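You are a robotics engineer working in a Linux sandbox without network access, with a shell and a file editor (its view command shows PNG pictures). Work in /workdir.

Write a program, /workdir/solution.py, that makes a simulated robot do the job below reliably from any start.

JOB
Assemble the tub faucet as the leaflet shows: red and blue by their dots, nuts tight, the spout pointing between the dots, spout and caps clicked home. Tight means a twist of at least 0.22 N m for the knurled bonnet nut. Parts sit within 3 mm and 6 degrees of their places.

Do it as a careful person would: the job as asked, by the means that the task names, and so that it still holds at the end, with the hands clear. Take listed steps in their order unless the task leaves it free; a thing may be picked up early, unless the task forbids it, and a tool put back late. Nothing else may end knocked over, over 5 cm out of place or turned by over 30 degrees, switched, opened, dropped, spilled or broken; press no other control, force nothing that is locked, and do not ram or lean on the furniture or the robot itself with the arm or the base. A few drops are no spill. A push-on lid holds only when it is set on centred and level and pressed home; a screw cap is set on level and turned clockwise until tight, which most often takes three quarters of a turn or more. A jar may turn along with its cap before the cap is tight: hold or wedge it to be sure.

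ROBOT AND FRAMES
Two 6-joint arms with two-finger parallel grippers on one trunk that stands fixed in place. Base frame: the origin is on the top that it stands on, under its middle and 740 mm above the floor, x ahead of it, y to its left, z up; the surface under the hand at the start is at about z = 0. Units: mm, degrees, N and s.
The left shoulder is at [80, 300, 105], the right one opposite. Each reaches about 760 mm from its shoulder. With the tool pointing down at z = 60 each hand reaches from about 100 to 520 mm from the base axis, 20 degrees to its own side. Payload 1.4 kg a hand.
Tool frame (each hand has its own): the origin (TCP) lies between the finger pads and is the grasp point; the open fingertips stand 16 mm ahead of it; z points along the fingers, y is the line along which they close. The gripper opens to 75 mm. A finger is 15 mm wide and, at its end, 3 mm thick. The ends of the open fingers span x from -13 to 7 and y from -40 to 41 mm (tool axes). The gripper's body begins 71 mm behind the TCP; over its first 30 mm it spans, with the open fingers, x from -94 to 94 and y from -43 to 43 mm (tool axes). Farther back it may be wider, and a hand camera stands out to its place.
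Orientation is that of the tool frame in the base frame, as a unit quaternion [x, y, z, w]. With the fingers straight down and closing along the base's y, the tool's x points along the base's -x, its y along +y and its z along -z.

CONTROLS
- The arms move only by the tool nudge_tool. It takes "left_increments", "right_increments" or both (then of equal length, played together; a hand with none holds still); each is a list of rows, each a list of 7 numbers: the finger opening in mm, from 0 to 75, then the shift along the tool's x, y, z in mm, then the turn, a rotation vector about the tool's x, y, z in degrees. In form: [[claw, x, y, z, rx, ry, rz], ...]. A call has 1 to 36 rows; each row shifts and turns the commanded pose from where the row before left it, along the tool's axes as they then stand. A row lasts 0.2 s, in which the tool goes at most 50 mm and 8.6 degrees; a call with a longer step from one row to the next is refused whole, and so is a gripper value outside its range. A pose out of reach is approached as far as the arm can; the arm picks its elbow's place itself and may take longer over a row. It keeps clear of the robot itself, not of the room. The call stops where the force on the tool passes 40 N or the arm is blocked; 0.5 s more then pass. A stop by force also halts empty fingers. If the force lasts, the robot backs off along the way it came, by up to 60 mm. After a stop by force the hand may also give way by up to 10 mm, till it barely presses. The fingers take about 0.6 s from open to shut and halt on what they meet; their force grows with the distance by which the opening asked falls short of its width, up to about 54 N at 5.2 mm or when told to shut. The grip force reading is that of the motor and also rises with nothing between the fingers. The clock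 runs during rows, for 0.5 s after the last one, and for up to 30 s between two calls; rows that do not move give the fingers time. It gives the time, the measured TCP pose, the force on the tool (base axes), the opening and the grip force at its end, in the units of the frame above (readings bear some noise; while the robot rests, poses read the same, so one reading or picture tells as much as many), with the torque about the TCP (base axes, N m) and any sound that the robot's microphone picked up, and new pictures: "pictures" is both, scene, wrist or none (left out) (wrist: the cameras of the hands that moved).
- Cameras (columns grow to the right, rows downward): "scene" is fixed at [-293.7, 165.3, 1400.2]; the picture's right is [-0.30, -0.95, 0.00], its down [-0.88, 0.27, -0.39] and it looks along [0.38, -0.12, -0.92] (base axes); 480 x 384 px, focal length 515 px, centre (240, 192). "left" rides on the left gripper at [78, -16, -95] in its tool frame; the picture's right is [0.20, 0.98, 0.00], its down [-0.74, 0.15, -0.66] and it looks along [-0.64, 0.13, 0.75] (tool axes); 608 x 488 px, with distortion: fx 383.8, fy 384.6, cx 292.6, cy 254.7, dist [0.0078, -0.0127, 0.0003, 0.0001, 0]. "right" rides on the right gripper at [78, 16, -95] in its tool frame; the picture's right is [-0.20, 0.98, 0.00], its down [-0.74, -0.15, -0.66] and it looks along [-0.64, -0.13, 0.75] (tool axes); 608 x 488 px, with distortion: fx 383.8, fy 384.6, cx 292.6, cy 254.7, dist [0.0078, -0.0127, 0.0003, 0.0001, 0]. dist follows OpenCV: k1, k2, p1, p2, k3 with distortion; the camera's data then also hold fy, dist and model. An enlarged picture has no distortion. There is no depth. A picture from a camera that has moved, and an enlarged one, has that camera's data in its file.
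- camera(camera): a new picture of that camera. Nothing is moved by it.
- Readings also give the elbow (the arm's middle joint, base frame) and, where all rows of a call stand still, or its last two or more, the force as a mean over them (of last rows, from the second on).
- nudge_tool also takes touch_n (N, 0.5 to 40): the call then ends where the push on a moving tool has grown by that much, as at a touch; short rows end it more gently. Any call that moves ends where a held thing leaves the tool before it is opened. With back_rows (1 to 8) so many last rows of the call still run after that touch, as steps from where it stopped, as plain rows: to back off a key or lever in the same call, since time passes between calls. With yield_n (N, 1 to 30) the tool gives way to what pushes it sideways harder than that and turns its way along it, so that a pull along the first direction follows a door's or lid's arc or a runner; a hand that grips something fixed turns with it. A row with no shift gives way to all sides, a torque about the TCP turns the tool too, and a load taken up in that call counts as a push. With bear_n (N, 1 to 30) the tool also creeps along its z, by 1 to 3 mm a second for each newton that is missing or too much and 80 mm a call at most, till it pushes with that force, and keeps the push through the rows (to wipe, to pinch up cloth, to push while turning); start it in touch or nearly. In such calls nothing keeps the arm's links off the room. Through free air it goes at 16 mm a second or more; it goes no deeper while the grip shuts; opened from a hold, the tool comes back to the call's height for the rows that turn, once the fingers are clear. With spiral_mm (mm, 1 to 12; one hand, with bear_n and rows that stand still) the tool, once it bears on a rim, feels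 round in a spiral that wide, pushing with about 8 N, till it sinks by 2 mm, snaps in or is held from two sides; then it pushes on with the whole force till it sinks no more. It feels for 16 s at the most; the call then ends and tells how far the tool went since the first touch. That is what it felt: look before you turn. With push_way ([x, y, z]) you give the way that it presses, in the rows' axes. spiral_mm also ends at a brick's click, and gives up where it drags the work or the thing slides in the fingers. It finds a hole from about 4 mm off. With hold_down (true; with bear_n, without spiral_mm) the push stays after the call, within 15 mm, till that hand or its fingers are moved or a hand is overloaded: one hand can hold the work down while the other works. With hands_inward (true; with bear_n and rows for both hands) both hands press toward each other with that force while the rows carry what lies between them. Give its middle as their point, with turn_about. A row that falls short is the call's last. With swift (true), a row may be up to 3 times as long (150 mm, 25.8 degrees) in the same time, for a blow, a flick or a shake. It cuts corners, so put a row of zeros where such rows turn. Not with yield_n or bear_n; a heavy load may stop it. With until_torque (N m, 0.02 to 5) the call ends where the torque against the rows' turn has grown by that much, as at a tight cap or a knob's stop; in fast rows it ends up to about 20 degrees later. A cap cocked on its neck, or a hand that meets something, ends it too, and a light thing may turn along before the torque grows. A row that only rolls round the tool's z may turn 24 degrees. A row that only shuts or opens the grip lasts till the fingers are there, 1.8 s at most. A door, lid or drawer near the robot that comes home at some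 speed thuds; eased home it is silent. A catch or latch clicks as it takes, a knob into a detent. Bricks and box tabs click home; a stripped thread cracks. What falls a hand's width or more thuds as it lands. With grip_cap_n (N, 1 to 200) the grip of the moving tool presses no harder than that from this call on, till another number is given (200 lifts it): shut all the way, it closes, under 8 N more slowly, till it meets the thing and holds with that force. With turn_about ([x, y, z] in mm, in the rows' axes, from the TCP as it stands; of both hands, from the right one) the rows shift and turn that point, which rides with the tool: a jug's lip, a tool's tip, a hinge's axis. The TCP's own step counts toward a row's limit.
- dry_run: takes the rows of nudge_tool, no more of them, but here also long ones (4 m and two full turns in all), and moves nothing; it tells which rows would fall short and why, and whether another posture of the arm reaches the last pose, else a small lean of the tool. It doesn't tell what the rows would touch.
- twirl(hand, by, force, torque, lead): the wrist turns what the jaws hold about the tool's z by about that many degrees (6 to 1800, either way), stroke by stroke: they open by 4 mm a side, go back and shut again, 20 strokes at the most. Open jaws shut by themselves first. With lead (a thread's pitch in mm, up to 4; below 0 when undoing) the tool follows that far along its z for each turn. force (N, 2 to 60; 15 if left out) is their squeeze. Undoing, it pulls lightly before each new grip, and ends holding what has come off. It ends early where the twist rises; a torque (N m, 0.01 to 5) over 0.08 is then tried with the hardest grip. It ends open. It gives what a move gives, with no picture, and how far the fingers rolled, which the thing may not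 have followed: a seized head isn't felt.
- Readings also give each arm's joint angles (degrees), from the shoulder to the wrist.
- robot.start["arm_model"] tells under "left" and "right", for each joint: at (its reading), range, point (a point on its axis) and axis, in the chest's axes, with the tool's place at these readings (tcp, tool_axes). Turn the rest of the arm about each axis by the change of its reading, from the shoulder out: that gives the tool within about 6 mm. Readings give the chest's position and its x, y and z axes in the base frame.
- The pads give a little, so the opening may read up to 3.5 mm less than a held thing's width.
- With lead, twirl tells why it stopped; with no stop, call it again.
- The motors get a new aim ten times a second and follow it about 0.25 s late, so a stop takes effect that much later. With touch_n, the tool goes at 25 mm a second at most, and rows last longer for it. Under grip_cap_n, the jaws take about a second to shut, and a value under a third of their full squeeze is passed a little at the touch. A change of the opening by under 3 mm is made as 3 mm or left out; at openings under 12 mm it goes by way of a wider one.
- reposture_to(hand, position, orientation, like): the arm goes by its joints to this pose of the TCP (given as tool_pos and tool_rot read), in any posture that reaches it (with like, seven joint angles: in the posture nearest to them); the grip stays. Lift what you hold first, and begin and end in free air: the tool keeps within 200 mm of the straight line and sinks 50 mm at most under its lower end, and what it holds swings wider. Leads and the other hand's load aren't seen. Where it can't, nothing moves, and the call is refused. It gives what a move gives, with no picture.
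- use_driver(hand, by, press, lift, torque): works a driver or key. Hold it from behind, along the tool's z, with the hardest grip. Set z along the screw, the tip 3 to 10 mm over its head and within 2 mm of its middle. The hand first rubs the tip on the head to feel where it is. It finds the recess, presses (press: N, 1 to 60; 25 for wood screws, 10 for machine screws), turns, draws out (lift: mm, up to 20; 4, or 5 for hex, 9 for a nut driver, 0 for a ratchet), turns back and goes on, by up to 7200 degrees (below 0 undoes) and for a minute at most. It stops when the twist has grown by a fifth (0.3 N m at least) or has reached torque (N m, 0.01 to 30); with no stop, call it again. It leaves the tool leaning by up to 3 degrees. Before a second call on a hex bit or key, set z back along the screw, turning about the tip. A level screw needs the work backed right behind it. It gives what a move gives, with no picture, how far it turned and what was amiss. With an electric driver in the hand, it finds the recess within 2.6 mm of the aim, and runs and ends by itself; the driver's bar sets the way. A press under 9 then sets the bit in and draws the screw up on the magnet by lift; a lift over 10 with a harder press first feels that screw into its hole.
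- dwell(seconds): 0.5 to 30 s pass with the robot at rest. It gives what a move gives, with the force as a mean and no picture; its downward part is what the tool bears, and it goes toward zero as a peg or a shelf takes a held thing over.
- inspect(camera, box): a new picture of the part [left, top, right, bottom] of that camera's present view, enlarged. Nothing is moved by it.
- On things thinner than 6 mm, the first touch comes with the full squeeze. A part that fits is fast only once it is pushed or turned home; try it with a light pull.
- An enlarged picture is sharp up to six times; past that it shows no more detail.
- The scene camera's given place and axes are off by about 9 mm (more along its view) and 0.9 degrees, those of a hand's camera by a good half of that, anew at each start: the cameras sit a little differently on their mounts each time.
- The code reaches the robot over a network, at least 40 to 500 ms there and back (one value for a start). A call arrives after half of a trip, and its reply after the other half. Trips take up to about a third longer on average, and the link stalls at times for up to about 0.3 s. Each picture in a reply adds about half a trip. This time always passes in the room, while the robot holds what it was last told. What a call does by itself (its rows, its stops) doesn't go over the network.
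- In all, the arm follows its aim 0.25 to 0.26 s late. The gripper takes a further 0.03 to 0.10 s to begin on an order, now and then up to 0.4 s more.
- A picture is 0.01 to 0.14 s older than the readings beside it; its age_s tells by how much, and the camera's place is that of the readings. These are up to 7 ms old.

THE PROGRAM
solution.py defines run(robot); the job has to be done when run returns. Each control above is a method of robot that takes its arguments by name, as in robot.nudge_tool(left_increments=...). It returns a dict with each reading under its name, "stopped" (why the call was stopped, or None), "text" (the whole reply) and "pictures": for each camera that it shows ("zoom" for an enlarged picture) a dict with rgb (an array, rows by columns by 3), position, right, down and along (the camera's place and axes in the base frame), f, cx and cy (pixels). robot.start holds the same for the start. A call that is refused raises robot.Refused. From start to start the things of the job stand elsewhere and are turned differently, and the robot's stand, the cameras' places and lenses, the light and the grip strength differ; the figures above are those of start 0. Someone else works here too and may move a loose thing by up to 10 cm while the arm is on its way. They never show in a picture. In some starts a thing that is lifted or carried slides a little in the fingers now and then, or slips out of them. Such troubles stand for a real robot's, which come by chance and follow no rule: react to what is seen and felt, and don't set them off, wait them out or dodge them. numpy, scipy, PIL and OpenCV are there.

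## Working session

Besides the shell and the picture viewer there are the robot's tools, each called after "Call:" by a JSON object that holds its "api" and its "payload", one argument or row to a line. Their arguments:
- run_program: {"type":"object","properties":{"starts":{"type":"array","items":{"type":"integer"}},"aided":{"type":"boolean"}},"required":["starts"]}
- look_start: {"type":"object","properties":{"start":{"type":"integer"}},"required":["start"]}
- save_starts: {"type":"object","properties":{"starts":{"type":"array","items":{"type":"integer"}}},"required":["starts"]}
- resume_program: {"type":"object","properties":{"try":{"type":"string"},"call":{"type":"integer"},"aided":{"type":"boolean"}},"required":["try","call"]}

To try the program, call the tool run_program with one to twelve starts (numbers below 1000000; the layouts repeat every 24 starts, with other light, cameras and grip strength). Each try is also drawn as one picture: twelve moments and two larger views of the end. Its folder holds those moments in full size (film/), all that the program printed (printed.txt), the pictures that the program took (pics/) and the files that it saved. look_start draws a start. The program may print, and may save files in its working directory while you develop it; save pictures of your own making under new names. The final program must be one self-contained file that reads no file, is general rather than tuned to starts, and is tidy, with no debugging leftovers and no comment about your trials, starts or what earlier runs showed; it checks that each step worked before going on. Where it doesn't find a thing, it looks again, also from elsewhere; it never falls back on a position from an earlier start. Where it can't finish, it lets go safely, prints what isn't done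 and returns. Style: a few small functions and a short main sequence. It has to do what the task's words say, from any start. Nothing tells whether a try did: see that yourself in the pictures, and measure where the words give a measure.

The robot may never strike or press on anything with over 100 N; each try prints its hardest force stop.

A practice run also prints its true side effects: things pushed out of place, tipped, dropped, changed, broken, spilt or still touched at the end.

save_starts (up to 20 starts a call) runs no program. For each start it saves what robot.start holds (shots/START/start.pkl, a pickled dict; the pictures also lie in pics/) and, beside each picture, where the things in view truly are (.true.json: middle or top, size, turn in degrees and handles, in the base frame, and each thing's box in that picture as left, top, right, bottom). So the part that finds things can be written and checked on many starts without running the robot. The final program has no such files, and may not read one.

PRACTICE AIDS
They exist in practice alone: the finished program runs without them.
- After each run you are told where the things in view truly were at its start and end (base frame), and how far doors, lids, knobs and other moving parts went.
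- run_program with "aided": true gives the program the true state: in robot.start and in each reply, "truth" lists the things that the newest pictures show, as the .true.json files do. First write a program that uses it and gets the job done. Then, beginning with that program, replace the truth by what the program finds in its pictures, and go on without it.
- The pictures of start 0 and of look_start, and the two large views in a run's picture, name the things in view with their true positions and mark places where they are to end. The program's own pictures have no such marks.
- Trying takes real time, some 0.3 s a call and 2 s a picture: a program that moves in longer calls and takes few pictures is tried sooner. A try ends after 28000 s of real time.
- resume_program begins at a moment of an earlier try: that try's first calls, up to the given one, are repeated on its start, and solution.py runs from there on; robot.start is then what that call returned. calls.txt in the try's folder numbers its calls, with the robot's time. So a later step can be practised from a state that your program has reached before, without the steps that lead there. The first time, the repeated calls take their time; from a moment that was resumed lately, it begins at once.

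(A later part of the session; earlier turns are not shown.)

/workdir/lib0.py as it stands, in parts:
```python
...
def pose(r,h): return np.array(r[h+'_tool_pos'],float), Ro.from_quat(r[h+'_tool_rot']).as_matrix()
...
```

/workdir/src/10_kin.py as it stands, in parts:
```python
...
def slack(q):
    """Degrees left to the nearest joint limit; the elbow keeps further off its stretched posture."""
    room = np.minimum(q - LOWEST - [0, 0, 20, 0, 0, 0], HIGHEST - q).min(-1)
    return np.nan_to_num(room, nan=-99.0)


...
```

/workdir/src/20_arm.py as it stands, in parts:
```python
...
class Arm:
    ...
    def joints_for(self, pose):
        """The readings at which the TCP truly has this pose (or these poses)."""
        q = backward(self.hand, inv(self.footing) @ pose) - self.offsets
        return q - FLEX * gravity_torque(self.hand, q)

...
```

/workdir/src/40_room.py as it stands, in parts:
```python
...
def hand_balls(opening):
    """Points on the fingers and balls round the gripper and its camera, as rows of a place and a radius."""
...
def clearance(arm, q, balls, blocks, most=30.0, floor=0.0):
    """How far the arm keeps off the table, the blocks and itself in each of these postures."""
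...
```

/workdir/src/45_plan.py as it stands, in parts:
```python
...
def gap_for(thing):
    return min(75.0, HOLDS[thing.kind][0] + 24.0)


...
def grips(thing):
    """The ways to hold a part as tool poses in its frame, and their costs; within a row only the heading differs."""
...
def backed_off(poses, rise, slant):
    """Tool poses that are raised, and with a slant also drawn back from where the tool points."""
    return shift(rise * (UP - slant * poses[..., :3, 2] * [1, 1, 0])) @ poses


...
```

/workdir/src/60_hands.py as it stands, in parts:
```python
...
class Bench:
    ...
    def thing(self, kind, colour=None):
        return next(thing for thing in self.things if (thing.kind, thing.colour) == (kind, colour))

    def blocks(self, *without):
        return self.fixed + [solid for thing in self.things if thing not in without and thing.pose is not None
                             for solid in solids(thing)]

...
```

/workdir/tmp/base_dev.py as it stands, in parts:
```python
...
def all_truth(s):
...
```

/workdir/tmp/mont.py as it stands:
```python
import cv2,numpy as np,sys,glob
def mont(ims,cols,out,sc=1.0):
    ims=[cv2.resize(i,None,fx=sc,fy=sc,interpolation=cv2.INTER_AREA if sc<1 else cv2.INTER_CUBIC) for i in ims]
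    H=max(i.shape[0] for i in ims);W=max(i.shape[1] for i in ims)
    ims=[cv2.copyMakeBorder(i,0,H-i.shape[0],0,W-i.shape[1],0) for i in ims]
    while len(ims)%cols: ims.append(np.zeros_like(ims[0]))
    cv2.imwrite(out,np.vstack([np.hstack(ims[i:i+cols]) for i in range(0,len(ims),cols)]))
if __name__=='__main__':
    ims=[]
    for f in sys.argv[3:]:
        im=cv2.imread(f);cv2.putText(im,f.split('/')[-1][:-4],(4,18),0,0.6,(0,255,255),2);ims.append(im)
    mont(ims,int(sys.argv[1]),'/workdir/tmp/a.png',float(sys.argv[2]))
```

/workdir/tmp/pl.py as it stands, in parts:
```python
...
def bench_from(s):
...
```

```bash
cd /workdir && cat src/50_moves.py src/60_hands.py src/65_search.py src/70_job.py
```

```text
# ---------------------------------------------------------------- moving soft joints with friction

FRICTION = np.array([0.52, 0.47, 0.42, 1.0, 1.2, 0.92])  # degrees by which a moving joint trails its aim
LOADED = np.array([0.0, 0.135, 0.13, 0.55, 0.3, 0.0])  # and more for each N m that it bears
SAG = np.array([0.0, 0.022, 0.045, -0.08, 0.0, 0.0])  # degrees by which it hangs below its aim for each N m
STIFFNESS = np.radians([80, 80, 80, 10, 10, 10])  # N m for each degree
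SPOUT_WEIGHT = 2.8
SUBSETS = np.array(list(itertools.product((0, 1), repeat=6)))


def drag(arm, q, way):
    """By how much the aim must lead the joints if they are to move this way."""
    load, carried = gravity_torque(arm.hand, q), 0.0
    if arm.held and arm.held.kind == "spout":
        carried = gravity_torque(arm.hand, q, [(6, SPOUT_WEIGHT, apply(arm.held.hold, (0, -48, 65)))])
    return way * (FRICTION + LOADED * abs(load + carried)) - SAG * load - carried / STIFFNESS


def follow(arm, path, **options):
    steps = np.diff(np.vstack([arm.q, path]), axis=0)
    way = np.clip(steps / 0.02, -1, 1) * (abs(path - arm.q).max(0) > 0.1)
    aims = path + drag(arm, path, way)
    play({arm: arm.through(aims) + [aims[-1]]}, **options)


def ease(arm, aim, rows=3):
    rows = max(rows, arm.count(arm.aim, aim))
    play({arm: list(np.linspace(arm.aim, aim, rows + 1)[1:]) + [aim]})


def glide(arm, pose, pace=6.0):
    """Moves the TCP along a straight line, by about so many millimetres in a row and slower at the end."""
    start = arm.tcp()
    step = step_between(start, pose)
    shares = np.linspace(0, 1, int(max(norm(step[:3]), 3 * norm(step[3:])) / pace) + 4)[1:]
    path = arm.joints_for(np.array([start @ twist(step * share) for share in 1 - (1 - shares) ** 1.4]))
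    if slack(path).min() < -22:
        raise Trouble(f"a place is out of the {arm.hand} arm's reach")
    follow(arm, path)


def creep(arm, pose, point, height=1.0):
    """Takes one small step that brings a point of the tool to where this pose puts it; False if none would help.

    Each joint that moves adds an error of its own, so the fewest and finest joints that will do are chosen."""
    now = arm.tcp()
    weights = np.array([2.0, 2.0, 1 / height, 60, 60, 30])
    miss = np.r_[apply(pose, point) - apply(now, point), Rotation.from_matrix(pose[:3, :3] @ now[:3, :3].T).as_rotvec()] * weights
    slopes = np.radians(jacobian(arm.hand, arm.q, apply(now, point))) * weights[:, None]
    steps = np.linalg.pinv(slopes * SUBSETS[:, None], 1e-6) @ miss * SUBSETS
    rest = arm.q + drag(arm, arm.q, 0)
    lead, wanted = arm.aim - rest, arm.q + drag(arm, arm.q, np.sign(steps)) - rest
    ready = lead * np.sign(steps) > 0.7 * abs(wanted)
    errors = SUBSETS * (np.where(ready, 0.11, 0.17) + 0.1 * abs(steps)) * norm(slopes, axis=0)
    best = (norm(miss - steps @ slopes.T, axis=1) ** 2 + norm(errors, axis=1) ** 2 + 0.3 * SUBSETS.sum(1)).argmin()
    if best:
        ease(arm, np.where(SUBSETS[best], rest + steps[best] + np.where(ready[best], lead, 0.88 * wanted[best]), arm.aim))
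    return best > 0


def trim(arm, pose, point, height=1.0, steps=6):
    for _ in range(steps):
        if not creep(arm, pose, point, height):
            break


def bear(arm, pose, point, push):
    """Aims beyond a pose, so that the tool gives this push (N) at a point once it is there."""
    q = arm.joints_for(pose)
    torque = push / 1000 @ jacobian(arm.hand, q, apply(pose, point))[:3]
    ease(arm, q + torque / STIFFNESS + drag(arm, q, np.clip((q - arm.q) / 0.2, -1, 1)), 6)


def relax(arm):
    ease(arm, arm.q + drag(arm, arm.q, 0))


def grip(arm, opening, **options):
    arm.opening = opening
    play({arm: [arm.aim] * 3}, **options)


def travel(arm, goal, blocks):
    """Takes the hand and its load through free air to a posture."""
    if slack(goal) < -2:
        raise Trouble(f"a place is out of the {arm.hand} arm's reach")
    balls = hand_balls(max(arm.opening, arm.width))
    if arm.held:
        points = apply(arm.held.hold, arm.held.shape[::len(arm.held.shape) // 60, :3])
        balls = np.vstack([balls, np.insert(points, 3, 0.0, 1)])
    path = [arm.q]
    for end in route(arm, goal, balls, blocks + arm_blocks(arm.other)):
        shares = np.linspace(0, np.pi, int(1.7 * arm.count(path[-1], end)) + 4)[1:, None]
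        path += list(path[-1] + (end - path[-1]) * (1 - np.cos(shares)) / 2)
    follow(arm, np.array(path[1:]))
    if abs(arm.q - goal).max() > 2.0:
        arm.resync(goal)
# ---------------------------------------------------------------- taking and placing

PARKED = np.array([-32.0, -32, 92, 75, 0, 0])


class Bench:
    """What is known of the table, and the two arms that work on it."""

    def __init__(self, robot):
        self.arms = [Arm(robot, hand) for hand in BASE]
        self.arms[0].other, self.arms[1].other = self.arms[::-1]
        self.calibration = Calibration(self.arms)
        self.things = [Thing(kind, colour) for kind in ("cartridge", "nut", "cover", "knob", "cap") for colour in ("red", "blue")]
        self.things += [Thing(kind) for kind in ("flange", "spout", "button", "holder", "plate")]
        self.parts, (self.holder, self.plate) = self.things[:-2], self.things[-2:]
        self.fixed, self.table, self.valves = list(FOOTINGS), None, {}

    def thing(self, kind, colour=None):
        return next(thing for thing in self.things if (thing.kind, thing.colour) == (kind, colour))

    def blocks(self, *without):
        return self.fixed + [solid for thing in self.things if thing not in without and thing.pose is not None
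                             for solid in solids(thing)]

    def bare(self, *without):
        """The cells of the table on which nothing is known to stand."""
        cells, feet = np.insert(TABLE, 2, 8.0, -1), [drum(shift(place), 85, 20) for place in (*BASE.values(), (0, 0, 0))]
        return self.table & (np.min([distance(solid, cells) for solid in self.blocks(*without) + feet], 0) > 0)


def park(bench, arm):
    posture = PARKED * MIRROR[arm.hand]
    if abs(arm.q - posture).max() > 4:
        travel(arm, posture, bench.blocks())


def go(bench, arm, pose):
    park(bench, arm.other)
    travel(arm, arm.joints_for(pose), bench.blocks())


def look(arm):
    view = arm.view(arm.robot.camera(camera=arm.hand)["pictures"][arm.hand])
    view.hues = hues(view)
    return view


def study_plate(bench, arm, count=5):
    """Looks at the plate from close by, in postures that differ as much as they can."""
    places = shift(apply(bench.plate.pose, [(x, 0, z) for x in (-115, 0, 115) for z in (115, 150)]))
    poses = (places[:, None, None] @ HEADINGS[::2, None] @ spin(1, [190, 175, 160, 140])).reshape(-1, 4, 4)
    poses = poses[effort(arm, poses, 10, 60, bench.blocks()) < 2.5]
    postures, chosen = arm.joints_for(poses) * [1, 1, 1, 1, 1, 0.4], [0]
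    while len(poses) and len(chosen) <= count:
        chosen.append(norm(postures[:, None] - postures[chosen], axis=2).min(1).argmax())
    for k in sorted(set(chosen[1:]), key=lambda k: postures[k, 5]):
        go(bench, arm, poses[k])
        bench.calibration.add(look(arm))


def see_hold(arm, view):
    """Measures how the part lies in the fingers, where it may have slid or turned."""
    thing, room = arm.held, view.room
    view.room, pose, found = hand_mask(view, 3, loaded=False), view.tcp @ thing.hold, []
    for drop, tilt in itertools.product((0, 5, 10, 15), (0, -10, 10)):
        guess = shift(-drop * UP) @ view.tcp @ spin(1, tilt) @ thing.hold
        pose, agreement = fit(thing.shape, guess, [view], (2.5, 1.5, 2.5, 1, 3, 1), (4, 2.5, 1.5, 1, 0.7), view.tcp)
        found.append((rating(agreement) * (1.1 if drop == tilt == 0 else 1.0), inv(view.tcp) @ pose))
    rated, thing.hold = max(found, key=lambda entry: entry[0])
    view.load = apply(thing.hold, thing.shape[:, :3])
    view.room = hand_mask(view, 3)
    return rated


def check_hold(arm):
    if arm.width < HOLDS[arm.held.kind][0] - 5:
        thing, arm.held = arm.held, None
        raise Trouble(f"the {thing.name} is not in the fingers")


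def take(bench, arm, thing, way):
    """Picks a part up with this grip."""
    above = shift(rise_over(thing) * UP)
    arm.opening = gap_for(thing)
    go(bench, arm, above @ thing.pose @ way)
    rated, thing.pose = settle(thing, thing.pose, [look(arm)])
    if rated < 0.15:
        raise Trouble(f"the {thing.name} is no longer where it was")
    pose, tips = thing.pose @ way, (2, 0, 10)
    glide(arm, shift(2 * UP) @ pose)
    trim(arm, pose, tips, 0.6)
    grip(arm, 0.0)
    thing.hold, thing.pose, arm.held = inv(arm.tcp()) @ thing.pose, None, thing
    check_hold(arm)
    glide(arm, above @ arm.tcp(), 8)
    see_hold(arm, look(arm))


def best_seat(bench, arm, goal, rise):
    """The held part's pose at a goal, with the heading that suits the arm."""
    thing = arm.held
    seats = goal @ (HEADINGS[:1] if thing.kind == "spout" else HEADINGS)
    return seats[effort(arm, seats @ inv(thing.hold), rise, gap_for(thing), bench.blocks()).argmin()]


def let_go(arm, pose):
    thing = arm.held
    relax(arm)
    grip(arm, gap_for(thing))
    thing.pose, arm.held = pose, None
    glide(arm, shift(25 * UP) @ arm.tcp())


def fetch(bench, thing, goal, rise):
    """Gets a part into the hand that can bring it to its goal; returns that arm."""
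    for _ in range(3):
        arm, way, spot, _ = plan(bench.arms, thing, goal, rise, bench.blocks(thing))
        take(bench, arm, thing, way)
        if spot is None:
            return arm
        seat = best_seat(bench, arm, spot, rise_over(thing))
        go(bench, arm, shift(rise_over(thing) * UP) @ seat @ inv(thing.hold))
        see_hold(arm, look(arm))
        glide(arm, shift(-UP) @ seat @ inv(thing.hold))
        let_go(arm, seat)
# ---------------------------------------------------------------- looking for things


def assign(bench, things, views, within=True):
    """Gives each of these round parts its own place, so that they fit the views best on the whole."""
    shares = {level: hue_shares(views, level) for level in {thing.level for thing in things}}
    allowed, places, seen, options = bench.bare(*things) & within, [], {}, {}
    for row, thing in enumerate(things):
        if (thing.kind, thing.hues) not in seen:
            seen[thing.kind, thing.hues] = sightings(thing, shares, views, allowed)
        for rated, pose in seen[thing.kind, thing.hues]:
            place = apply(pose, (0, 0, 10))
            column = next((k for k, other in enumerate(places) if norm(other - place) < 28), len(places))
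            places[column:column + 1] = [place]
            options[row, column] = best([(rated, pose), options.get((row, column), (0.0, None))])
    worth = np.full((len(things), len(places) + len(things)), 0.08)
    for cell, (rated, _) in options.items():
        worth[cell] = max(rated, 0.08)
    for thing, cell in zip(things, zip(*linear_sum_assignment(np.sqrt(worth), maximize=True))):
        thing.rated, thing.pose = options[cell] if worth[cell] > 0.08 else (0.0, None)


def find_boards(bench, views):
    bench.plate.pose = bench.holder.pose = None
    for thing in (bench.plate, bench.holder):
        thing.rated, thing.pose = find_board(thing, views, bench.bare())
    bench.thing("spout").pose = bench.holder.pose @ shift(SEAT)
    redness = dot_redness(bench.plate.pose, views)
    bench.valves = dict(zip(("red", "blue") if redness[0] > redness[1] else ("blue", "red"), (-VALVE, VALVE)))


def take_stock(bench, views, spots):
    for arm in bench.arms:
        arm.tint = table_tint([view for view in views if view.arm is arm])
    for view in views:
        view.hues = hues(view)
    bench.table = table_top(views)
    if (spots[:, 2] > DECK + 15).sum() > 25:
        foot, width = leaflet_pose(spots)
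        bench.fixed.append(block(foot @ shift((0, LEAFLET[1] / 2, 0)), (width,) + LEAFLET[1:]))
    find_boards(bench, views)
    assign(bench, [thing for thing in bench.parts if thing.kind in KINDS], views)
# ---------------------------------------------------------------- putting the parts on

# For each part: the height of its seat and of its peg's top, how deep in the part the peg meets its hole, and the pushes (N).
FITS = {"cartridge": (50, RIM, 0, (8, 14, 20, 26)), "nut": (62, 131, 17, (5,)), "cover": (DECK, 131, 38, (6,)),
        "knob": (87, 131, 0, (8, 14, 20, 26, 32)), "cap": (123, 131, 0, (8, 14, 20, 26, 32)), "flange": (DECK, POST_TOP, 0, (6,)),
        "spout": (57, POST_TOP, 0, (8, 14, 20, 26, 32)), "button": (167, 177.5, 0, (8, 14, 20, 26, 32))}
TRIES = ((0, 0), (2.5, 0), (-2.5, 0), (0, 2.5), (0, -2.5), (5, 0), (-5, 0), (3, 3), (-3, -3), (3, -3), (-3, 3))


def goal_of(bench, thing):
    at = VALVES.get(thing.colour, np.add(POST, PIN) if thing.kind == "button" else POST)
    return bench.plate.pose @ shift((*at, FITS[thing.kind][0]))


def peg_of(bench, thing):
    """The edges of what a part goes on, in the frame of the part's seat."""
    def above(kind, foot, lowest):
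        shape = SHAPES[kind] + np.r_[0, 0, foot, np.zeros(11)]
        return shape[shape[:, 2] > lowest]

    if thing.kind == "button":
        shape = above("spout", 57, 150) - np.r_[PIN, np.zeros(12)]
    elif thing.kind in ("flange", "spout"):
        shape = post((0, 0))
    elif thing.kind == "cartridge":
        shape = valve((0, 0))
    else:
        shape = above("cartridge", 50, {"nut": RIM, "cover": 80, "knob": 87, "cap": 123}[thing.kind])
    return shape - np.r_[0, 0, FITS[thing.kind][0], np.zeros(11)]


def sight(bench, arm, seat, rise):
    """Holds the part where the camera sees it and its peg; returns the seat as seen and the level way to the camera."""
    thing = arm.held
    toward = (seat @ inv(thing.hold) @ arm.mount - seat)[:3, 3]
    ahead = unit(toward * [1, 1, 0])
    back = max(0.0, HOLDS[thing.kind][0] / 2 + 18 - 20 * (toward @ ahead) / max(toward[2], 1.0))
    go(bench, arm, shift(rise * UP - back * ahead) @ seat @ inv(thing.hold))
    check_hold(arm)
    view = look(arm)
    see_hold(arm, view)
    wobble = 2.5 * (thing.kind == "nut")
    seen, agreement = fit(peg_of(bench, thing), seat, [view], (2, 2, 0.7, wobble, wobble, 0), (4, 2.5, 1.5, 1, 0.7))
    top = (0, 0, FITS[thing.kind][1] - FITS[thing.kind][0])
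    return shift((apply(seen, top) - apply(seat, top)) * [1, 1, 0]) @ seat, ahead


def height_over(arm, seat):
    return (arm.tcp() @ arm.held.hold)[2, 3] - seat[2, 3]


def enter(arm, seat, entry):
    """Tries to bring the held part onto its peg; True if it sank past the height at which it meets the peg."""
    thing = arm.held
    mouth = apply(thing.hold, (0, 0, FITS[thing.kind][2]))
    poses = [shift(z * UP) @ seat @ inv(thing.hold) for z in (height_over(arm, seat), entry + 5, entry + 3.5, entry - 1, entry - 6)]
    if poses[0][2, 3] > poses[1][2, 3] + 8:
        glide(arm, poses[0])
    glide(arm, poses[1])
    trim(arm, poses[2], mouth, 1.5)
    for pose in poses[3:]:
        creep(arm, pose, mouth)
    if height_over(arm, seat) > entry - 3:
        bear(arm, poses[3], mouth, -7 * UP)
    return height_over(arm, seat) < entry - 1.5


def push_home(arm, seat):
    thing, clicks = arm.held, arm.clicks
    mouth, forces = apply(thing.hold, (0, 0, FITS[thing.kind][2])), FITS[thing.kind][3]
    if len(forces) == 1:
        glide(arm, seat @ inv(thing.hold), 4)
    for force in forces:
        for _ in range(8):
            before = height_over(arm, seat)
            bear(arm, shift(max(0.0, before - 2) * UP) @ seat @ inv(thing.hold), mouth, -force * UP)
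            if arm.clicks > clicks:
                return True
            if before - height_over(arm, seat) < 1.5:
                break
    return height_over(arm, seat) < 3


def put_on(bench, thing):
    low, top, depth, _ = FITS[thing.kind]
    goal, rise, entry = goal_of(bench, thing), top - low + 20, top - low - depth
    arm = fetch(bench, thing, goal, rise)
    seat, ahead = sight(bench, arm, best_seat(bench, arm, goal, rise), rise)
    for forth, aside in TRIES:
        tried = shift(forth * ahead + aside * np.cross(UP, ahead)) @ seat
        if enter(arm, tried, entry):
            push_home(arm, tried)
            if height_over(arm, tried) < entry - 2.5:
                break
        glide(arm, shift((entry + 8) * UP) @ tried @ inv(thing.hold))
        check_hold(arm)
        see_hold(arm, look(arm))
    else:
        raise Trouble(f"the {thing.name} does not go onto its peg")
    let_go(arm, goal)
    return arm


def stroke_for(bench, nut):
    """The arm and the tool poses, in clockwise order, of the longest turn that can be given to the nut."""
    poses, costs = grips(nut)
    found = []
    for arm in bench.arms:
        free = effort(arm, nut.pose @ poses, 12, 58, bench.blocks()) < 11
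        for row, first in zip(*np.nonzero(free & ~np.roll(free, -1, 1))):
            order = (first - np.arange(len(HEADINGS))) % len(HEADINGS)
            count = free[row, order].argmin()
            found.append((min(count, 15) - 3 * costs[row], arm, poses[row, first], 12.0 * (min(count, 15) - 1)))
    return max(found, key=lambda entry: entry[0])[1:]


def tighten(bench, nut):
    arm, way, span = stroke_for(bench, nut)
    middle, arm.opening, total = apply(inv(way), (0, 0, HOLDS["nut"][1])), 58.0, 0

    def turned(angle):
        return shift((*nut.pose[:2, 3], max(62 - total / 240, 58) - 62 + nut.pose[2, 3])) @ inv(shift(nut.pose[:3, 3])) @ nut.pose @ spin(2, -angle) @ way

    go(bench, arm, shift(12 * UP) @ turned(0))
    glide(arm, turned(0))
    tight = False
    while total < 2000 and not tight:
        trim(arm, turned(0), middle, 1.0, 2)
        grip(arm, 0.0)
        try:
            follow(arm, arm.joints_for(turned(np.arange(0, span + 1, 5.0)[1:])), until_torque=0.25)
        except Stopped:
            tight = EXPERIMENT(arm, middle)
        total += span
        relax(arm)
        grip(arm, 58.0)
        if not tight:
            back = step_between(turned(0), arm.tcp())
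            follow(arm, arm.joints_for(turned(np.linspace(norm(back[3:]), 0, int(norm(back[3:]) / 7) + 2)[1:])))
    glide(arm, shift(15 * UP) @ arm.tcp())
```

```bash
cd /workdir && cat dev.py exp_a.py exp_b.py tmp/base_dev.py tmp/t.py tmp/pl.py tmp/ed.py build.py tmp/lg.sh
```

```text
import pickle,time,os,traceback,functools
np.set_printoptions(precision=1,suppress=True,linewidth=200)
def log(*a): print(*a,file=open('log.txt','a'))
class Spy:
    def __init__(s,r): s.r=r;s.start=r.start;s.Refused=r.Refused;s.n=0;s.truth={};s.now=[];s.t=0;s.see(r.start)
    def see(s,o):
        s.t=o.get('time',s.t)
        if o.get('truth'): s.now=o['truth']
        for t in o.get('truth') or []: s.truth[(t['name'],tuple(t['centre']))]=t
    def __getattr__(s,k):
        def f(**kw):
            try: o=getattr(s.r,k)(**kw)
            except s.Refused as e: log('   ! REFUSED',s.n,k,e);raise
            s.n+=1;s.see(o)
            odd=[l for l in o['text'].split('\n') if not l.startswith(('left_','right_','time','chest','taken','left joints','right joints'))]
            if odd: log('   !',s.n,k,odd)
            return o
        return f
KIND={'valve cartridge':'cartridge','valve cover':'cover','crystal knob':'knob','spout flange':'flange','knurled bonnet nut':'nut','index cap':'cap','diverter button':'button','arched spout':'spout','spout holder':'holder','faucet deck plate':'plate'}
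def state(a,tag,want=None):
    r=a.reply;T=a.tcp();P=T@a.held.hold if a.held else T
    log(f'  [{a.robot.n}] {tag}',P[:3,3],'' if want is None else f'miss {P[:3,3]-want[:3,3]}','F',r[a.hand+'_wrist_force'],r[a.hand+'_wrist_torque'][2],'w',a.width)
def near_truth(rb,kind,p):
    c=[t for t in rb.now if KIND.get(t['name'])==kind]
    if not c: return None
    t=min(c,key=lambda t:norm(np.array(t['centre'])-p));return t['centre'],t['foot_top_z'],t['tilt'],t['yaw']
def tilt_of(P): return round(float(np.degrees(np.arccos(np.clip(P[2,2],-1,1)))),1)
def plain(o): return {k:v for k,v in vars(o).items() if k not in('robot','other','held','reply','shape')}
def save(b,tag):
    rb=b.arms[0].robot
    pickle.dump((rb.n,b.calibration.guess,[plain(a) for a in b.arms],[plain(t) for t in b.things],b.fixed,[a.held and b.things.index(a.held) for a in b.arms]),open(f'{tag}.pkl','wb'));log('SAVED',tag,rb.n,'t',rb.t,'cpu',round(time.process_time()))
def restore(rb,f):
    start=rb.start;rb.start=pickle.load(open('/workdir/shots/0/start.pkl','rb'));b=Bench(rb);rb.start=start
    rb.n,b.calibration.guess,A,T,b.fixed,H=pickle.load(open(f,'rb'))
    for o,d in zip(b.arms+b.things,A+T): vars(o).update(d)
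    for a,h in zip(b.arms,H): a.held=None if h is None else b.things[h]
    return b
def truth_things(b,views):
    rb=b.arms[0].robot
    for t in rb.truth.values():
        k=KIND.get(t['name']);T=shift(np.array(t['centre'])*[1,1,0])@spin(2,t['yaw'])
        if k:
            c=[th for th in b.things if th.kind==k and th.pose is None]
            if not c: continue
            th=max(c,key=lambda th:hue_match(th,T,nearest_views(views,T[:3,3]))) if k in('cap','cartridge') else c[0];th.pose=T@shift(SEAT) if k=='spout' else T
        elif t['name']=='leaflet': b.fixed.append(block(T@shift((0,-96,0))@spin(0,-20)@shift((0,30,0)),(420,60,280)))
def after(name):
    def deco(g):
        f=globals().get(name)
        if f is None: return
        def w(*a,**k):
            r=f(*a,**k);g(r,*a,**k);return r
        globals()[name]=w
    return deco
@after('see_hold')
def _(r,a,v):
    P=v.tcp@a.held.hold;c=apply(P,(0,0,getattr(a.held,'height',0)/2));t=near_truth(a.robot,a.held.kind,c)
    log(f'  [{a.robot.n}] inhand {r:.2f}',c,'tilt',tilt_of(P),'tcp in part',inv(a.held.hold)[2,3].round(1),'' if t is None else f'err {c-t[0]} true tilt {t[2]}')
@after('plan')
def _(r,arms,th,*a): log(' plan',th.name,r[0].hand,'lean',np.degrees(np.arctan2(r[1][2,0],-r[1][2,2])).round(),'relay',None if r[2] is None else r[2][:2,3],'cost',round(r[3],1))
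@after('sight')
def _(r,b,a,seat,rise): log('  sight',r[0][:3,3],'moved',(r[0]-seat)[:2,3],'ahead',r[1][:2])
@after('enter')
def _(r,a,seat,entry): state(a,f'enter {r}',shift(entry*UP)@seat)
@after('bear')
def _(r,a,pose,pt,push): state(a,f'bear {norm(push):.0f}',pose@a.held.hold if a.held else pose)
@after('let_go')
def _(r,a,pose):
    if a.robot.truth: look(a);log('  truth after',[(KIND[t['name']],t['centre'],t['foot_top_z'],t['tilt']) for t in a.robot.now if t['name'] in KIND and norm(np.array(t['centre'])[:2]-pose[:2,3])<(30 if 'spout' not in t['name'] else 80)],pose[:3,3])
@after('stroke_for')
def _(r,*a): log(' stroke',r[0].hand,'lean',np.degrees(np.arctan2(r[1][2,0],-r[1][2,2])).round(),'span',r[2])
def keep(tag,v,a,**k):
    d={x:y for x,y in vars(v).items() if x not in('arm','rgb','room','hues')};d['png']=cv2.imencode('.png',v.rgb)[1];d.update(k);d['tint']=a.tint;d['truth']=a.robot.now
    os.makedirs('views',exist_ok=True);pickle.dump(d,open(f'views/{a.robot.n:04d}_{tag}.pkl','wb'))
@after('see_hold')
def _(r,a,v): keep('hold_'+a.held.kind,v,a,part=v.tcp@a.held.hold,kind=a.held.kind)
@after('settle')
def _(r,th,pose,views,*x):
    if len(views)==1: keep('rest_'+th.kind,views[0],views[0].arm,part=r[1],kind=th.kind);log(f'  [{views[0].arm.robot.n}] settle {r[0]:.2f} moved',(r[1]-pose)[:3,3])
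def EXPERIMENT(a,mid):
    rb=a.robot;state(a,'tight?');look(a);log('   ',near_truth(rb,'nut',a.tcp()[:3,3]),near_truth(rb,'plate',a.tcp()[:3,3]))
    for M in (0.5,0.7)+((1.0,1.3,1.6,2.0,2.5) if LAYOUT==7 and a.tcp()[1,3]<200 else ()):
        T=a.tcp();bear(a,T,mid,0,M+0.16);look(a);d=step_between(T,a.tcp())[5];log('     turned',d.round(1),'lead',a.aim-a.q,near_truth(rb,'nut',a.tcp()[:3,3]),near_truth(rb,'plate',a.tcp()[:3,3]))
        if abs(d)>2.5 and M<0.6: return False
    return True
_follow=follow
def follow(a,p,**k):
    _follow(a,p,**k)
    if k: log('    twist',a.reply[a.hand+'_wrist_torque'][2],'lead6',(a.aim-a.q)[5].round(1),'F',a.reply[a.hand+'_wrist_force'],a.width)
def probe(robot):
    rb=Spy(robot);b=Bench(rb);move_both(b.arms,[a.q+[0,-15,0,-4,0,0] for a in b.arms])
    for a in b.arms: a.resync(a.aim)
    move_both(b.arms,[PARKED*MIRROR[a.hand] for a in b.arms]);dice=np.random.default_rng(1);out=[]
    while len(out)<1500:
        a=b.arms[len(out)%2];r=dice.uniform(60,260);t=dice.uniform(-2.6,2.6);p=BASE[a.hand]+[r*np.cos(t),r*np.sin(t),dice.uniform(15,160)]
        if dice.random()<0.3: p=np.array([dice.uniform(-20,200),dice.uniform(-200,200),dice.uniform(15,160)])
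        q=backward(a.hand,shift(p)@spin(2,dice.uniform(0,360))@spin(1,180-dice.uniform(-35,35)))
        if slack(q)<1: continue
        mid=np.array([q[0],-10,80,75,0,q[5]]);path=np.vstack([np.linspace(a.aim,mid,5)[1:],np.linspace(mid,q,31)[1:]]);a.opening=float(dice.choice([20,45,75]))
        try: txt=robot.dry_run(**{a.hand+'_increments':a.rows(path)})['text']
        except robot.Refused as e: txt='REFUSED '+str(e)
        out.append((a.hand,path,a.opening,txt))
    pickle.dump(out,open('probe.pkl','wb'))
def steps(b,skip=0):
    rb=b.arms[0].robot
    for th in b.things[skip:13]:
        log(th.name)
        for k in range(2):
            try: put_on(b,th);break
            except Trouble as e:
                log('TROUBLE',e)
                if any(a.held for a in b.arms) or k or th.pose is None: raise
                c=[t for t in rb.now if KIND.get(t['name'])==th.kind and t['foot_top_z'][0]<3];t=min(c,key=lambda t:norm(t['centre']-th.pose[:3,3]));th.pose[:2,3]=t['centre'][:2]
        save(b,th.name.replace(' ','_'))
        if th.kind=='nut': tighten(b,th);save(b,'tight_'+th.colour)
    for a in b.arms: park(b,a)
def run(robot):
    global LAYOUT
    LAYOUT=min(range(24),key=lambda k:norm(np.array(pickle.load(open(f'/workdir/shots/{k}/start.pkl','rb'))['pictures']['scene']['rgb'],float)-robot.start['pictures']['scene']['rgb']))
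    if LAYOUT==0: return probe(robot)
    rb=Spy(robot);b=Bench(rb);arms=b.arms
    views=survey(arms);b.calibration.begin(views)
    for a in arms: a.tint=table_tint([v for v in views if v.arm is a]);a.opening=60.
    for v in views: v.hues=hues(v)
    truth_things(b,views);plate=b.plate
    move_both(arms,[PARKED*MIRROR[a.hand] for a in arms])
    for a in arms: study_plate(b,a)
    b.calibration.solve((0.4,0.2,0.12,0.08))
    p,ag=fit(plate.shape,plate.pose,b.calibration.views[22:],(3,3,1,0,0,1));log('plate',step_between(plate.pose,p),rating(ag));plate.pose=p
    save(b,'found')
    try: steps(b)
    except Exception: log(traceback.format_exc())
def sp(a,tag):
    v=look(a);t=[t for t in a.robot.now if t['name']=='arched spout'];T=a.tcp();keep('sp_'+tag.split()[0],v,a,part=T@a.hold,kind='spout')
    log(f'[{a.robot.n}]',tag,'mouth',(T@a.hold)[:3,3],[(x['centre'],x['yaw'],x['tilt'],x['foot_top_z']) for x in t],'pred',apply(T@a.hold,(0,-57.5,60)),'F',a.reply[a.hand+'_wrist_force'],a.reply[a.hand+'_wrist_torque'][2],a.width);return t[0] if t else None
def run(robot):
    rb=Spy(robot);b=restore(rb,'/workdir/runs/018_start7/hover.pkl');s=b.thing('spout');a=b.arms[0];a.barred=[];a.other.barred=[]
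    goal=goal_of(b,s);log(goal[:3,3]);mouth=s.hold[:3,3];at=lambda z,turn=0:shift(z*UP)@goal@spin(2,turn)@inv(s.hold)
    glide(a,at(45));sp(a,'up');glide(a,at(34));sp(a,'near');trim(a,at(32.5),mouth,1.5);sp(a,'trimmed')
    creep(a,at(28),mouth);creep(a,at(23),mouth);sp(a,'entered');glide(a,at(6),4);sp(a,'low')
    def swivel(t0,t1):
        h=height_over(a,goal);follow(a,a.joints_for(np.array([at(h,t) for t in np.linspace(t0,t1,9)[1:]])));sp(a,f'swivel {t1}')
    trim(a,at(height_over(a,goal)),mouth);sp(a,'trimmed')
    for F in (8,14,20,26,32):
        for k in range(5):
            h=height_over(a,goal);bear(a,at(max(0,h-2)),mouth,F*unit(apply(at(0),mouth)-apply(at(0),(2,0,6))))
            if a.clicks>0 or h-height_over(a,goal)<1.5: break
        sp(a,f'pushed {F}')
        if a.clicks>0: break
    relax(a);sp(a,'relaxed');swivel(0,8);swivel(8,0);let_go(a,goal);sp(a,'end');save(b,'spout')
    if a.clicks: put_on(b,b.thing('button'));park(b,a)
import os,glob,sys
os.environ['OMP_NUM_THREADS']='1';os.environ['OPENBLAS_NUM_THREADS']='1'
import pickle,time,json
for _f in sorted(glob.glob('/workdir/src/*.py')): exec(compile(open(_f).read(),_f,'exec'))
np.set_printoptions(precision=2,suppress=True,linewidth=170)
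sys.path.insert(0,'/workdir/tmp')
from mont import mont
class Fake:
    def __init__(s,start): s.start=start
def load_survey(run):
    start,out=pickle.load(open(f'/workdir/runs/{run}/survey.pkl','rb'))
    rb=Fake(start);arms=[Arm(rb,h) for h in BASE];views=[];truth={}
    for t in start.get('truth',[]): truth[(t['name'],tuple(t['centre']))]=t
    for aims,r in out:
        for t in r.get('truth',[]): truth[(t['name'],tuple(t['centre']))]=t
        for a in arms:
            a.aim=aims[a.hand];a.note(r);views.append(a.view(r['pictures'][a.hand]))
    return arms,views,list(truth.values())
def load_dense(run,arms):
    _,V=pickle.load(open(f'/workdir/runs/{run}/views.pkl','rb'));views=[]
    for h,aim,r in V:
        a=[x for x in arms if x.hand==h][0];a.aim=aim;a.note(r);views.append(a.view(r['pictures'][h]))
    return views
RUNS=(0,1,3,5,6,8,11,13,17,20,22,23)
KIND={'valve cartridge':'cartridge','valve cover':'cover','crystal knob':'knob','spout flange':'flange','knurled bonnet nut':'nut','index cap':'cap','diverter button':'button','arched spout':'spout','spout holder':'holder','faucet deck plate':'plate'}
def true_pose(t):
    T=shift(np.array(t['centre'])*[1,1,0])@spin(2,t['yaw'])
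    return T@shift(SEAT) if t['name']=='arched spout' else T
def calibrated(s,fresh=False):
    arms,views,truth=load_survey(f'008_start{s}');c=Calibration(arms);f=f'/workdir/tmp/cal{s}.pkl'
    if fresh or not os.path.exists(f):
        spots=c.begin(views);pickle.dump((c.guess,c.matches,c.marks,spots),open(f,'wb'))
    else:
        c.views=views;c.guess,c.matches,c.marks,spots=pickle.load(open(f,'rb'));c.cameras(c.guess)
        for v in views: v.place()
    return c,spots,truth
def draw(v,shape,pose,im=None,sc=1):
    im=cv2.resize(v.rgb[...,::-1],None,fx=sc,fy=sc,interpolation=cv2.INTER_CUBIC) if im is None else im
    for p in outline(shape,pose,v)[1]: cv2.circle(im,tuple(((p+.5)*sc-.5).round().astype(int)),1 if sc>1 else 0,(0,255,255),-1)
    return im
def load_close(s,arms):
    import re
    L=[l for l in open(f'/workdir/runs/010_start{s}/log.txt') if not l.startswith(' ')]
    F=sorted(glob.glob(f'/workdir/runs/010_start{s}/pics/*_zoom.png'));views=[]
    for l,f in zip(L,F):
        h='left' if ' left ' in l else 'right';a=[x for x in arms if x.hand==h][0]
        aim,d,_=[np.array(x.split(),float) for x in re.findall(r'\[(.*?)\]',l)]
        n=int(f.split('/')[-1][:3])-1;f=f'/workdir/runs/010_start{s}/pics/{n:03d}_{h}'
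        p=json.load(open(f+'.json'));p['rgb']=cv2.imread(f+'.png')[...,::-1];a.aim=aim;a.width=75.;views.append(a.view(p));views[-1].name=l.split(h)[0].strip()
    return views
def rigid(A,B):
    a,b=A.mean(0),B.mean(0);H=(A-a).T@(B-b);T=spin(2,np.degrees(np.arctan2(H[0,1]-H[1,0],H[0,0]+H[1,1])));T[:2,3]=(b-apply(T,a))[:2];return T
def align(views,truth):
    P=[t for t in truth if KIND.get(t['name']) in('cap','nut','cover','flange','button','cartridge','knob') and not t['tilt']]
    T=np.eye(4)
    for r in(16,0,0):
        out=[]
        for t in P:
            S=SHAPES[KIND[t['name']]];p0=T@true_pose(t);vs=sorted([v for v in views if v.shows(v.project(p0[:3,3]))],key=lambda v:norm(v.eye-p0[:3,3]))[:7]
            if r and KIND[t['name']] not in('cap','nut','cartridge'): continue
            b=max(((rating(a),p) for x in np.arange(-r,r+1,16) for y in np.arange(-r,r+1,16) for p,a in[fit(S,shift([x,y,0])@p0,vs,[10,10,6,0,0,0],(12,9,6,4,2,1.5,1))]),key=lambda t:t[0])
            out.append((t,b[1],b[0],len(vs)))
        A=np.array([true_pose(o[0])[:3,3] for o in out]);B=np.array([o[1][:3,3] for o in out]);k=np.array([o[2]>.25 for o in out])
        for lim in(12,6,4):
            T=rigid(A[k],B[k]);e=B-apply(T,A);k2=k&(norm(e[:,:2],axis=1)<lim);k=k2 if k2.sum()>2 else k
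    return T,out,e
_view=Arm.view
def _v(self,picture):
    v=_view(self,picture);v.q=backward(self.hand,picture_pose(picture)@inv(self.given_mount));v.sign=self.aim-v.q;return v
Arm.view=_v
def all_truth(s):
    T={}
    for f in glob.glob(f'/workdir/shots/{s}/pics/*.true.json'):
        for t in json.load(open(f))['things']: T[(t['name'],tuple(t['centre']))]=t
    if s in RUNS:
        st,out=pickle.load(open(f'/workdir/runs/008_start{s}/survey.pkl','rb'))
        for _,r in out:
            for t in r.get('truth',[]): T[(t['name'],tuple(t['centre']))]=t
    return list(T.values())
def run_views(run,pkl='found'):
    rb=Fake(pickle.load(open('/workdir/shots/0/start.pkl','rb')));b=Bench(rb)
    n,b.calibration.guess,A,T,b.fixed,H=pickle.load(open(f'/workdir/runs/{run}/{pkl}.pkl','rb'))
    for o,d in zip(b.arms+b.things,A+T): vars(o).update(d)
    def get(f,width=60.):
        f=f if '/' in f else f'/workdir/runs/{run}/pics/{f}'
        p=json.load(open(f+'.json'));p['rgb']=cv2.imread(f+'.png')[...,::-1];a=b.arms['right' in f.split('/')[-1]]
        a.aim=backward(a.hand,picture_pose(p)@inv(a.given_mount));a.width=width;v=a.view(p);v.hues=hues(v);v.name=f.split('/')[-1];return v
    return b,get,[f[:-4] for f in sorted(glob.glob(f'/workdir/runs/{run}/pics/*t.png'))]
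def crop(v,c,r=80,sc=4,shape=None,pose=None):
    im=cv2.resize(v.rgb[...,::-1],None,fx=sc,fy=sc,interpolation=cv2.INTER_CUBIC)
    if shape is not None: im=draw(v,shape,pose,im,sc)
    x,y=(v.project(c)*sc).astype(int);im=cv2.copyMakeBorder(im,*[r*sc]*4,0);return im[y:y+2*r*sc,x:x+2*r*sc]
class V2(View):
    def __init__(s,f):
        d=pickle.load(open(f,'rb'));vars(s).update(d);s.rgb=cv2.imdecode(d['png'],1);s.room=hand_mask(s,3,False)
        s.arm=type('A',(),{'tint':d['tint']});s.hues=hues(s)
exec(open('/workdir/tmp/base_dev.py').read())
def stock(s):
    c,spots,_=calibrated(s);b=Bench(c.arms[0].robot);b.arms=c.arms;b.arms[0].other,b.arms[1].other=b.arms[::-1];b.calibration=c;take_stock(b,c.views,spots);return b
if __name__=='__main__':
  for s in map(int,sys.argv[1:]):
    t0=time.time();b=stock(s);truth=all_truth(s);line=f'{s}: '
    for th in b.things:
        if th.kind=='spout': continue
        if th.pose is None: line+=f'{th.kind[:3]} NONE ';continue
        c=apply(th.pose,(0,0,getattr(th,'height',0)/2));e=min([norm((c-t['centre'])[:2]) for t in truth if KIND.get(t['name'])==th.kind]+[999])
        line+=f"{th.kind[:3]} {th.rated:.2f}/{e:.0f} "+(str(c[:2].round()) if e>6 else '')
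    t=[t for t in truth if t['name']=='leaflet'][0];F=inv(b.fixed[-1][0])@shift((0,-30,-155));e=step_between(true_pose(t)@shift((0,-97,0))@spin(0,-30),F)
    print(line.replace('0.','.'),np.round(dot_redness(b.plate.pose,b.calibration.views),1),'leaf',e.round(),(b.fixed[-1][1][0]*2).round(),round(time.time()-t0))
exec(open('/workdir/tmp/base_dev.py').read())
def bench_from(s):
    start=pickle.load(open(f'/workdir/shots/{s}/start.pkl','rb'));b=Bench(Fake(start));b.table=np.ones(TABLE.shape[:2],bool);b.valves={'red':-115,'blue':115}
    if s in(5,22,23,8):
        exec(open('/workdir/tmp/t.py').read().split('\n',1)[1].split('if __name__')[0],globals());f=stock(s);b.table=f.table
    for t in all_truth(s):
        k=KIND.get(t['name'])
        if k:
            th=[x for x in b.things if x.kind==k and x.pose is None][0];th.pose=true_pose(t)
            if t['tilt']>45: th.pose=min([x.pose for x in f.things if x.kind==k],key=lambda p:p[2,2])
        elif t['name']=='leaflet': b.fixed.append(block(true_pose(t)@shift((0,-97,0))@spin(0,-30)@shift((0,30,0)),(450,60,310)))
    if b.holder.pose is None: b.holder.pose=b.thing('spout').pose@inv(shift(SEAT))
    return b
if __name__=='__main__':
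  for s in map(int,sys.argv[1:]):
    b=bench_from(s);line=f'{s}: ';t0=time.time()
    for t in b.parts:
        z,top=FITS[t.kind][:2];goal=b.plate.pose@shift((*((b.valves[t.colour],0) if t.colour else np.add(POST,PIN) if t.kind=='button' else POST),z))
        if t.pose is not None:
          line+=t.kind[:3]+' '
          for leg in range(3):
            C=choices(b,t,goal,top-z+(9 if t.kind=='spout' else 16))
            if not C: line+='FAIL ';break
            c,a,g,spot=C[0];lean=np.degrees(np.arctan2(-g[2,0],-g[2,2]))
            line+=f"{a.hand[0]}{lean:.0f}({c:.0f})"+(f'[y{g[1,3]:.0f}]' if t.kind=='spout' else '')+(' ' if spot is None else f'>{step_between(goal,spot)[5]:.0f}>' if t.kind=='spout' else '>')
            if spot is None: break
            t.pose=spot
        t.pose=goal
    print(line,round(time.time()-t0))
def sub(f,a,b):
    f='/workdir/'+f;s=open(f).read();assert s.count(a)==1,(f,a[:60],s.count(a));open(f,'w').write(s.replace(a,b))
def func(f,name,new):
    """replace top-level def/class `name` by new text"""
    import re
    f='/workdir/'+f;s=open(f).read();m=re.search(r'^(def|class) '+name+r'\b.*?(?=^\S|\Z)',s,re.S|re.M)
    m=re.search(r'^(?:def|class) '+name+r'\b[^\n]*\n(?:(?:[ \t][^\n]*)?\n)*',s,re.M);assert m,(f,name)
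    open(f,'w').write((s[:m.start()]+(new.strip('\n')+'\n\n\n' if new.strip() else '')+s[m.end():]).rstrip('\n')+'\n')
import sys,glob
# usage: build.py [extra files appended] ; dev header unless --final
final='--final' in sys.argv
files=sorted(glob.glob('/workdir/src/*.py'))+[a for a in sys.argv[1:] if not a.startswith('--')]
txt='\n\n'.join(open(f).read().rstrip('\n')+'\n' for f in files)
open('/workdir/solution.py','w').write(txt)
compile(txt,'solution.py','exec');print(len(txt.splitlines()),'lines')
#!/bin/bash
# lg.sh run_dir from_pattern [grep -v pattern]
sed -n "/$2/,\$p" /workdir/runs/$1/log.txt | grep -v "^    [a-z~^ ]*[(=~^]\|^  File \"solution.py\", line [0-9]*, in \(w\|run\|steps\)\$\|SAVED\|${3:-zzzz}" | sed 's/  */ /g; s/\[ /[/g' | cut -c1-${W:-170}
```

```bash
cd /workdir && timeout 500 python3 tmp/t.py 22 8 23 5; python3 - <<'E'
exec(open('/workdir/tmp/base_dev.py').read())
for s in (8,22):
    print(s)
    for t in all_truth(s): print('  ',t['name'],t['centre'],t['yaw'],t['tilt'])
E
```

```text
22: car .35/2 car .20/2 nut .52/1 nut .24/1 cov .29/1 cov .26/1 kno .25/1 kno .24/2 cap .17/1 cap .46/0 fla .21/3 but .14/218 [-26. 288.]hol .29/2 pla .43/1  [ 1.2 -1.2] leaf [-1. -5. -3. -0.  0. -0.] 447.0 4
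8: car .38/2 car .29/2 nut .45/2 nut .42/1 cov .18/2 cov .29/1 kno .21/2 kno .23/1 cap .45/0 cap .45/1 fla .44/2 but .14/3 hol .15/22 [63. 466.]pla .37/2  [ 1.3 -1.1] leaf [32. -2. -1.  0.  0. -0.] 513.0 4
23: car .30/1 car .23/0 nut .45/0 nut .39/0 cov .27/0 cov .33/1 kno .31/0 kno .18/0 cap .35/0 cap .39/1 fla .24/1 but .11/1 hol .12/999 [717. 363.]pla .43/1  [ 1.3 -1.1] leaf [34. -2. -1.  0.  0. -0.] 516.0 4
5: car .14/4 car .14/3 nut .36/2 nut .37/3 cov .25/4 cov .22/1 kno .27/5 kno .26/2 cap .29/4 cap .24/3 fla .34/3 but .22/4 hol .19/5 pla .30/3  [ 1.3 -1. ] leaf [37.  1.  0.  1.  0. -0.] 513.0 4
8
   faucet deck plate [291.0, 324.0, 43.0] 38.0 0
   valve cartridge [776.0, 401.0, 41.0] -63.0 0
   valve cover [573.0, 220.0, 21.0] 163.0 0
   crystal knob [276.0, -193.0, 18.0] 84.0 0
   valve cartridge [545.0, 146.0, 41.0] 79.0 0
   valve cover [390.0, 126.0, 21.0] 3.0 0
   crystal knob [117.0, 133.0, 18.0] 151.0 0
   spout flange [364.0, -46.0, 6.0] -172.0 0
   knurled bonnet nut [199.0, 35.0, 11.0] -151.0 0
   index cap [194.0, -78.0, 7.0] -150.0 0
   knurled bonnet nut [181.0, -137.0, 11.0] -138.0 0
   index cap [246.0, -98.0, 7.0] 98.0 0
   arched spout [645.0, 482.0, 80.0] -140.0 0
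   diverter button [613.0, 300.0, 9.0] -30.0 0
   spout holder [645.0, 482.0, 44.0] -140.0 0
   leaflet [693.0, -12.0, 133.0] -135.0 0
22
   faucet deck plate [295.0, 95.0, 43.0] 177.0 0
   valve cartridge [316.0, 263.0, 41.0] -94.0 0
   valve cover [402.0, -163.0, 21.0] -140.0 0
   crystal knob [217.0, -100.0, 18.0] -92.0 0
   valve cartridge [172.0, 413.0, 11.0] -74.0 90
   valve cover [76.0, -143.0, 21.0] 40.0 0
   crystal knob [514.0, -147.0, 18.0] 24.0 0
   spout flange [525.0, -356.0, 6.0] -27.0 0
   knurled bonnet nut [370.0, -82.0, 11.0] 36.0 0
   index cap [320.0, -282.0, 7.0] -53.0 0
   knurled bonnet nut [236.0, -211.0, 11.0] -118.0 0
   index cap [444.0, -93.0, 7.0] -100.0 0
   arched spout [307.0, 418.0, 80.0] -79.0 0
   diverter button [192.0, 279.0, 9.0] 25.0 0
   spout holder [307.0, 418.0, 44.0] -79.0 0
   leaflet [620.0, 112.0, 133.0] -89.0 0
```

```bash
cd /workdir && python3 tmp/mont.py 2 1.5 shots/8/pics/000_scene.png shots/22/pics/000_scene.png; ls shots/8/pics
```

```text
000_left.json
000_left.png
000_left.true.json
000_right.json
000_right.png
000_right.true.json
000_scene.json
000_scene.png
000_scene.true.json
```

View /workdir/tmp/a.png

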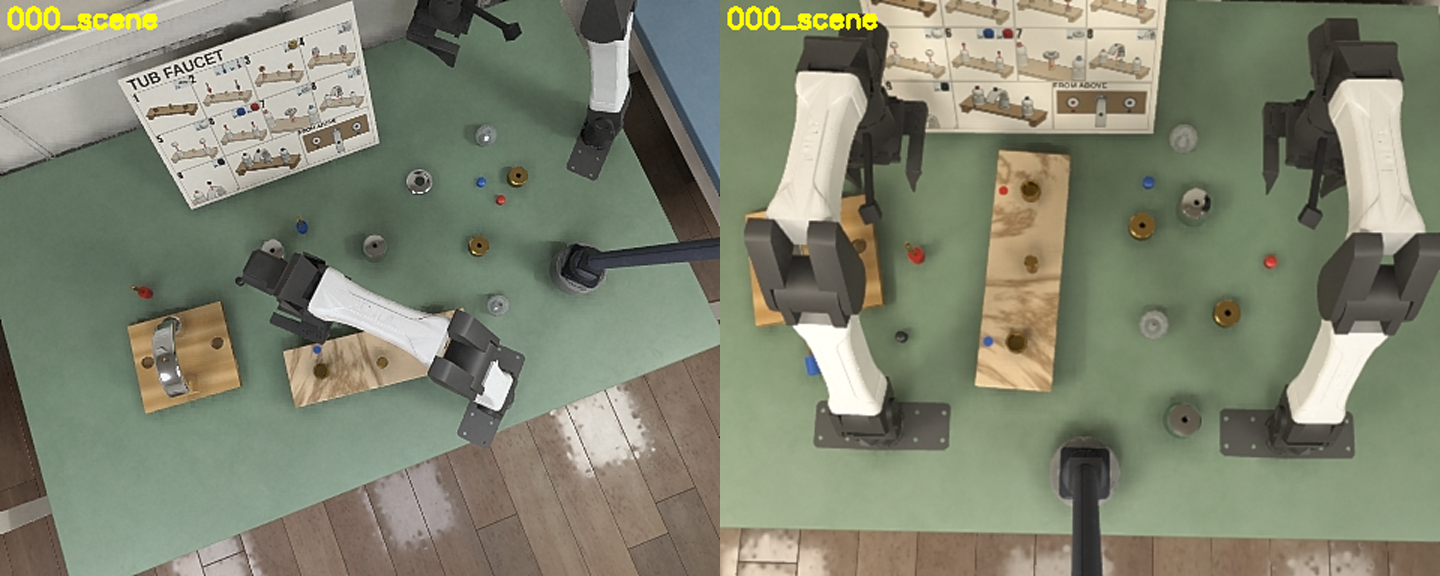

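```bash
cd /workdir && cat > tmp/pf.py <<'E'
exec(open('/workdir/tmp/pl.py').read().split('if __name__')[0])
def why(b,t,rise,slant):
    poses,costs=grips(t)
    for arm in b.arms[:1]:
        P=(t.pose@poses).reshape(-1,4,4)
        q=arm.joints_for(np.array([backed_off(P,up,slant) for up in (0,8,(8+rise)/2,rise)]))
        room=slack(q);can=room.min(0)>.5
        print(t.name,t.pose[:3,3],t.pose[:3,2],'reach at grip',(room[0]>.5).sum(),'all',can.sum(),'elbow>2',(np.nan_to_num(q[0,:,2])>2).sum())
        k=np.flatnonzero(room[0]>-15)
        if len(k):
            gaps=clearance(arm,np.nan_to_num(q[:,k]).reshape(-1,6),hand_balls(gap_for(t)),b.blocks(),14.).reshape(4,-1)
            o=np.argsort(-np.minimum(gaps.min(0),room[:,k].min(0)))[:10]
            for i in o:
                g=poses.reshape(-1,4,4)[k[i]];print('  ',g[:3,3],'toolz',P[k[i]][:3,2],q[0,k[i]].round(),room[:,k[i]].round(),gaps[:,i].round(1))
b=bench_from(8);t=max([t for t in b.parts if t.kind=='cartridge'],key=lambda t:t.pose[0,3]);why(b,t,60,1);why(b,b.thing('spout'),38,0)
b=bench_from(22);t=min([t for t in b.parts if t.kind=='cartridge'],key=lambda t:t.pose[2,2]);why(b,t,60,1)
E
python3 tmp/pf.py
```

```text
Traceback (most recent call last):
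  File "/workdir/tmp/pf.py", line 1, in <module>
    exec(open('/workdir/tmp/pl.py').read().split('if __name__')[0])
    ~~~~^^^^^^^^^^^^^^^^^^^^^^^^^^^^^^^^^^^^^^^^^^^^^^^^^^^^^^^^^^^
  File "<string>", line 5
    exec(open('/workdir/tmp/t.py').read().split('\n',1)[1].split('
                                                                 ^
SyntaxError: unterminated string literal (detected at line 5)
```

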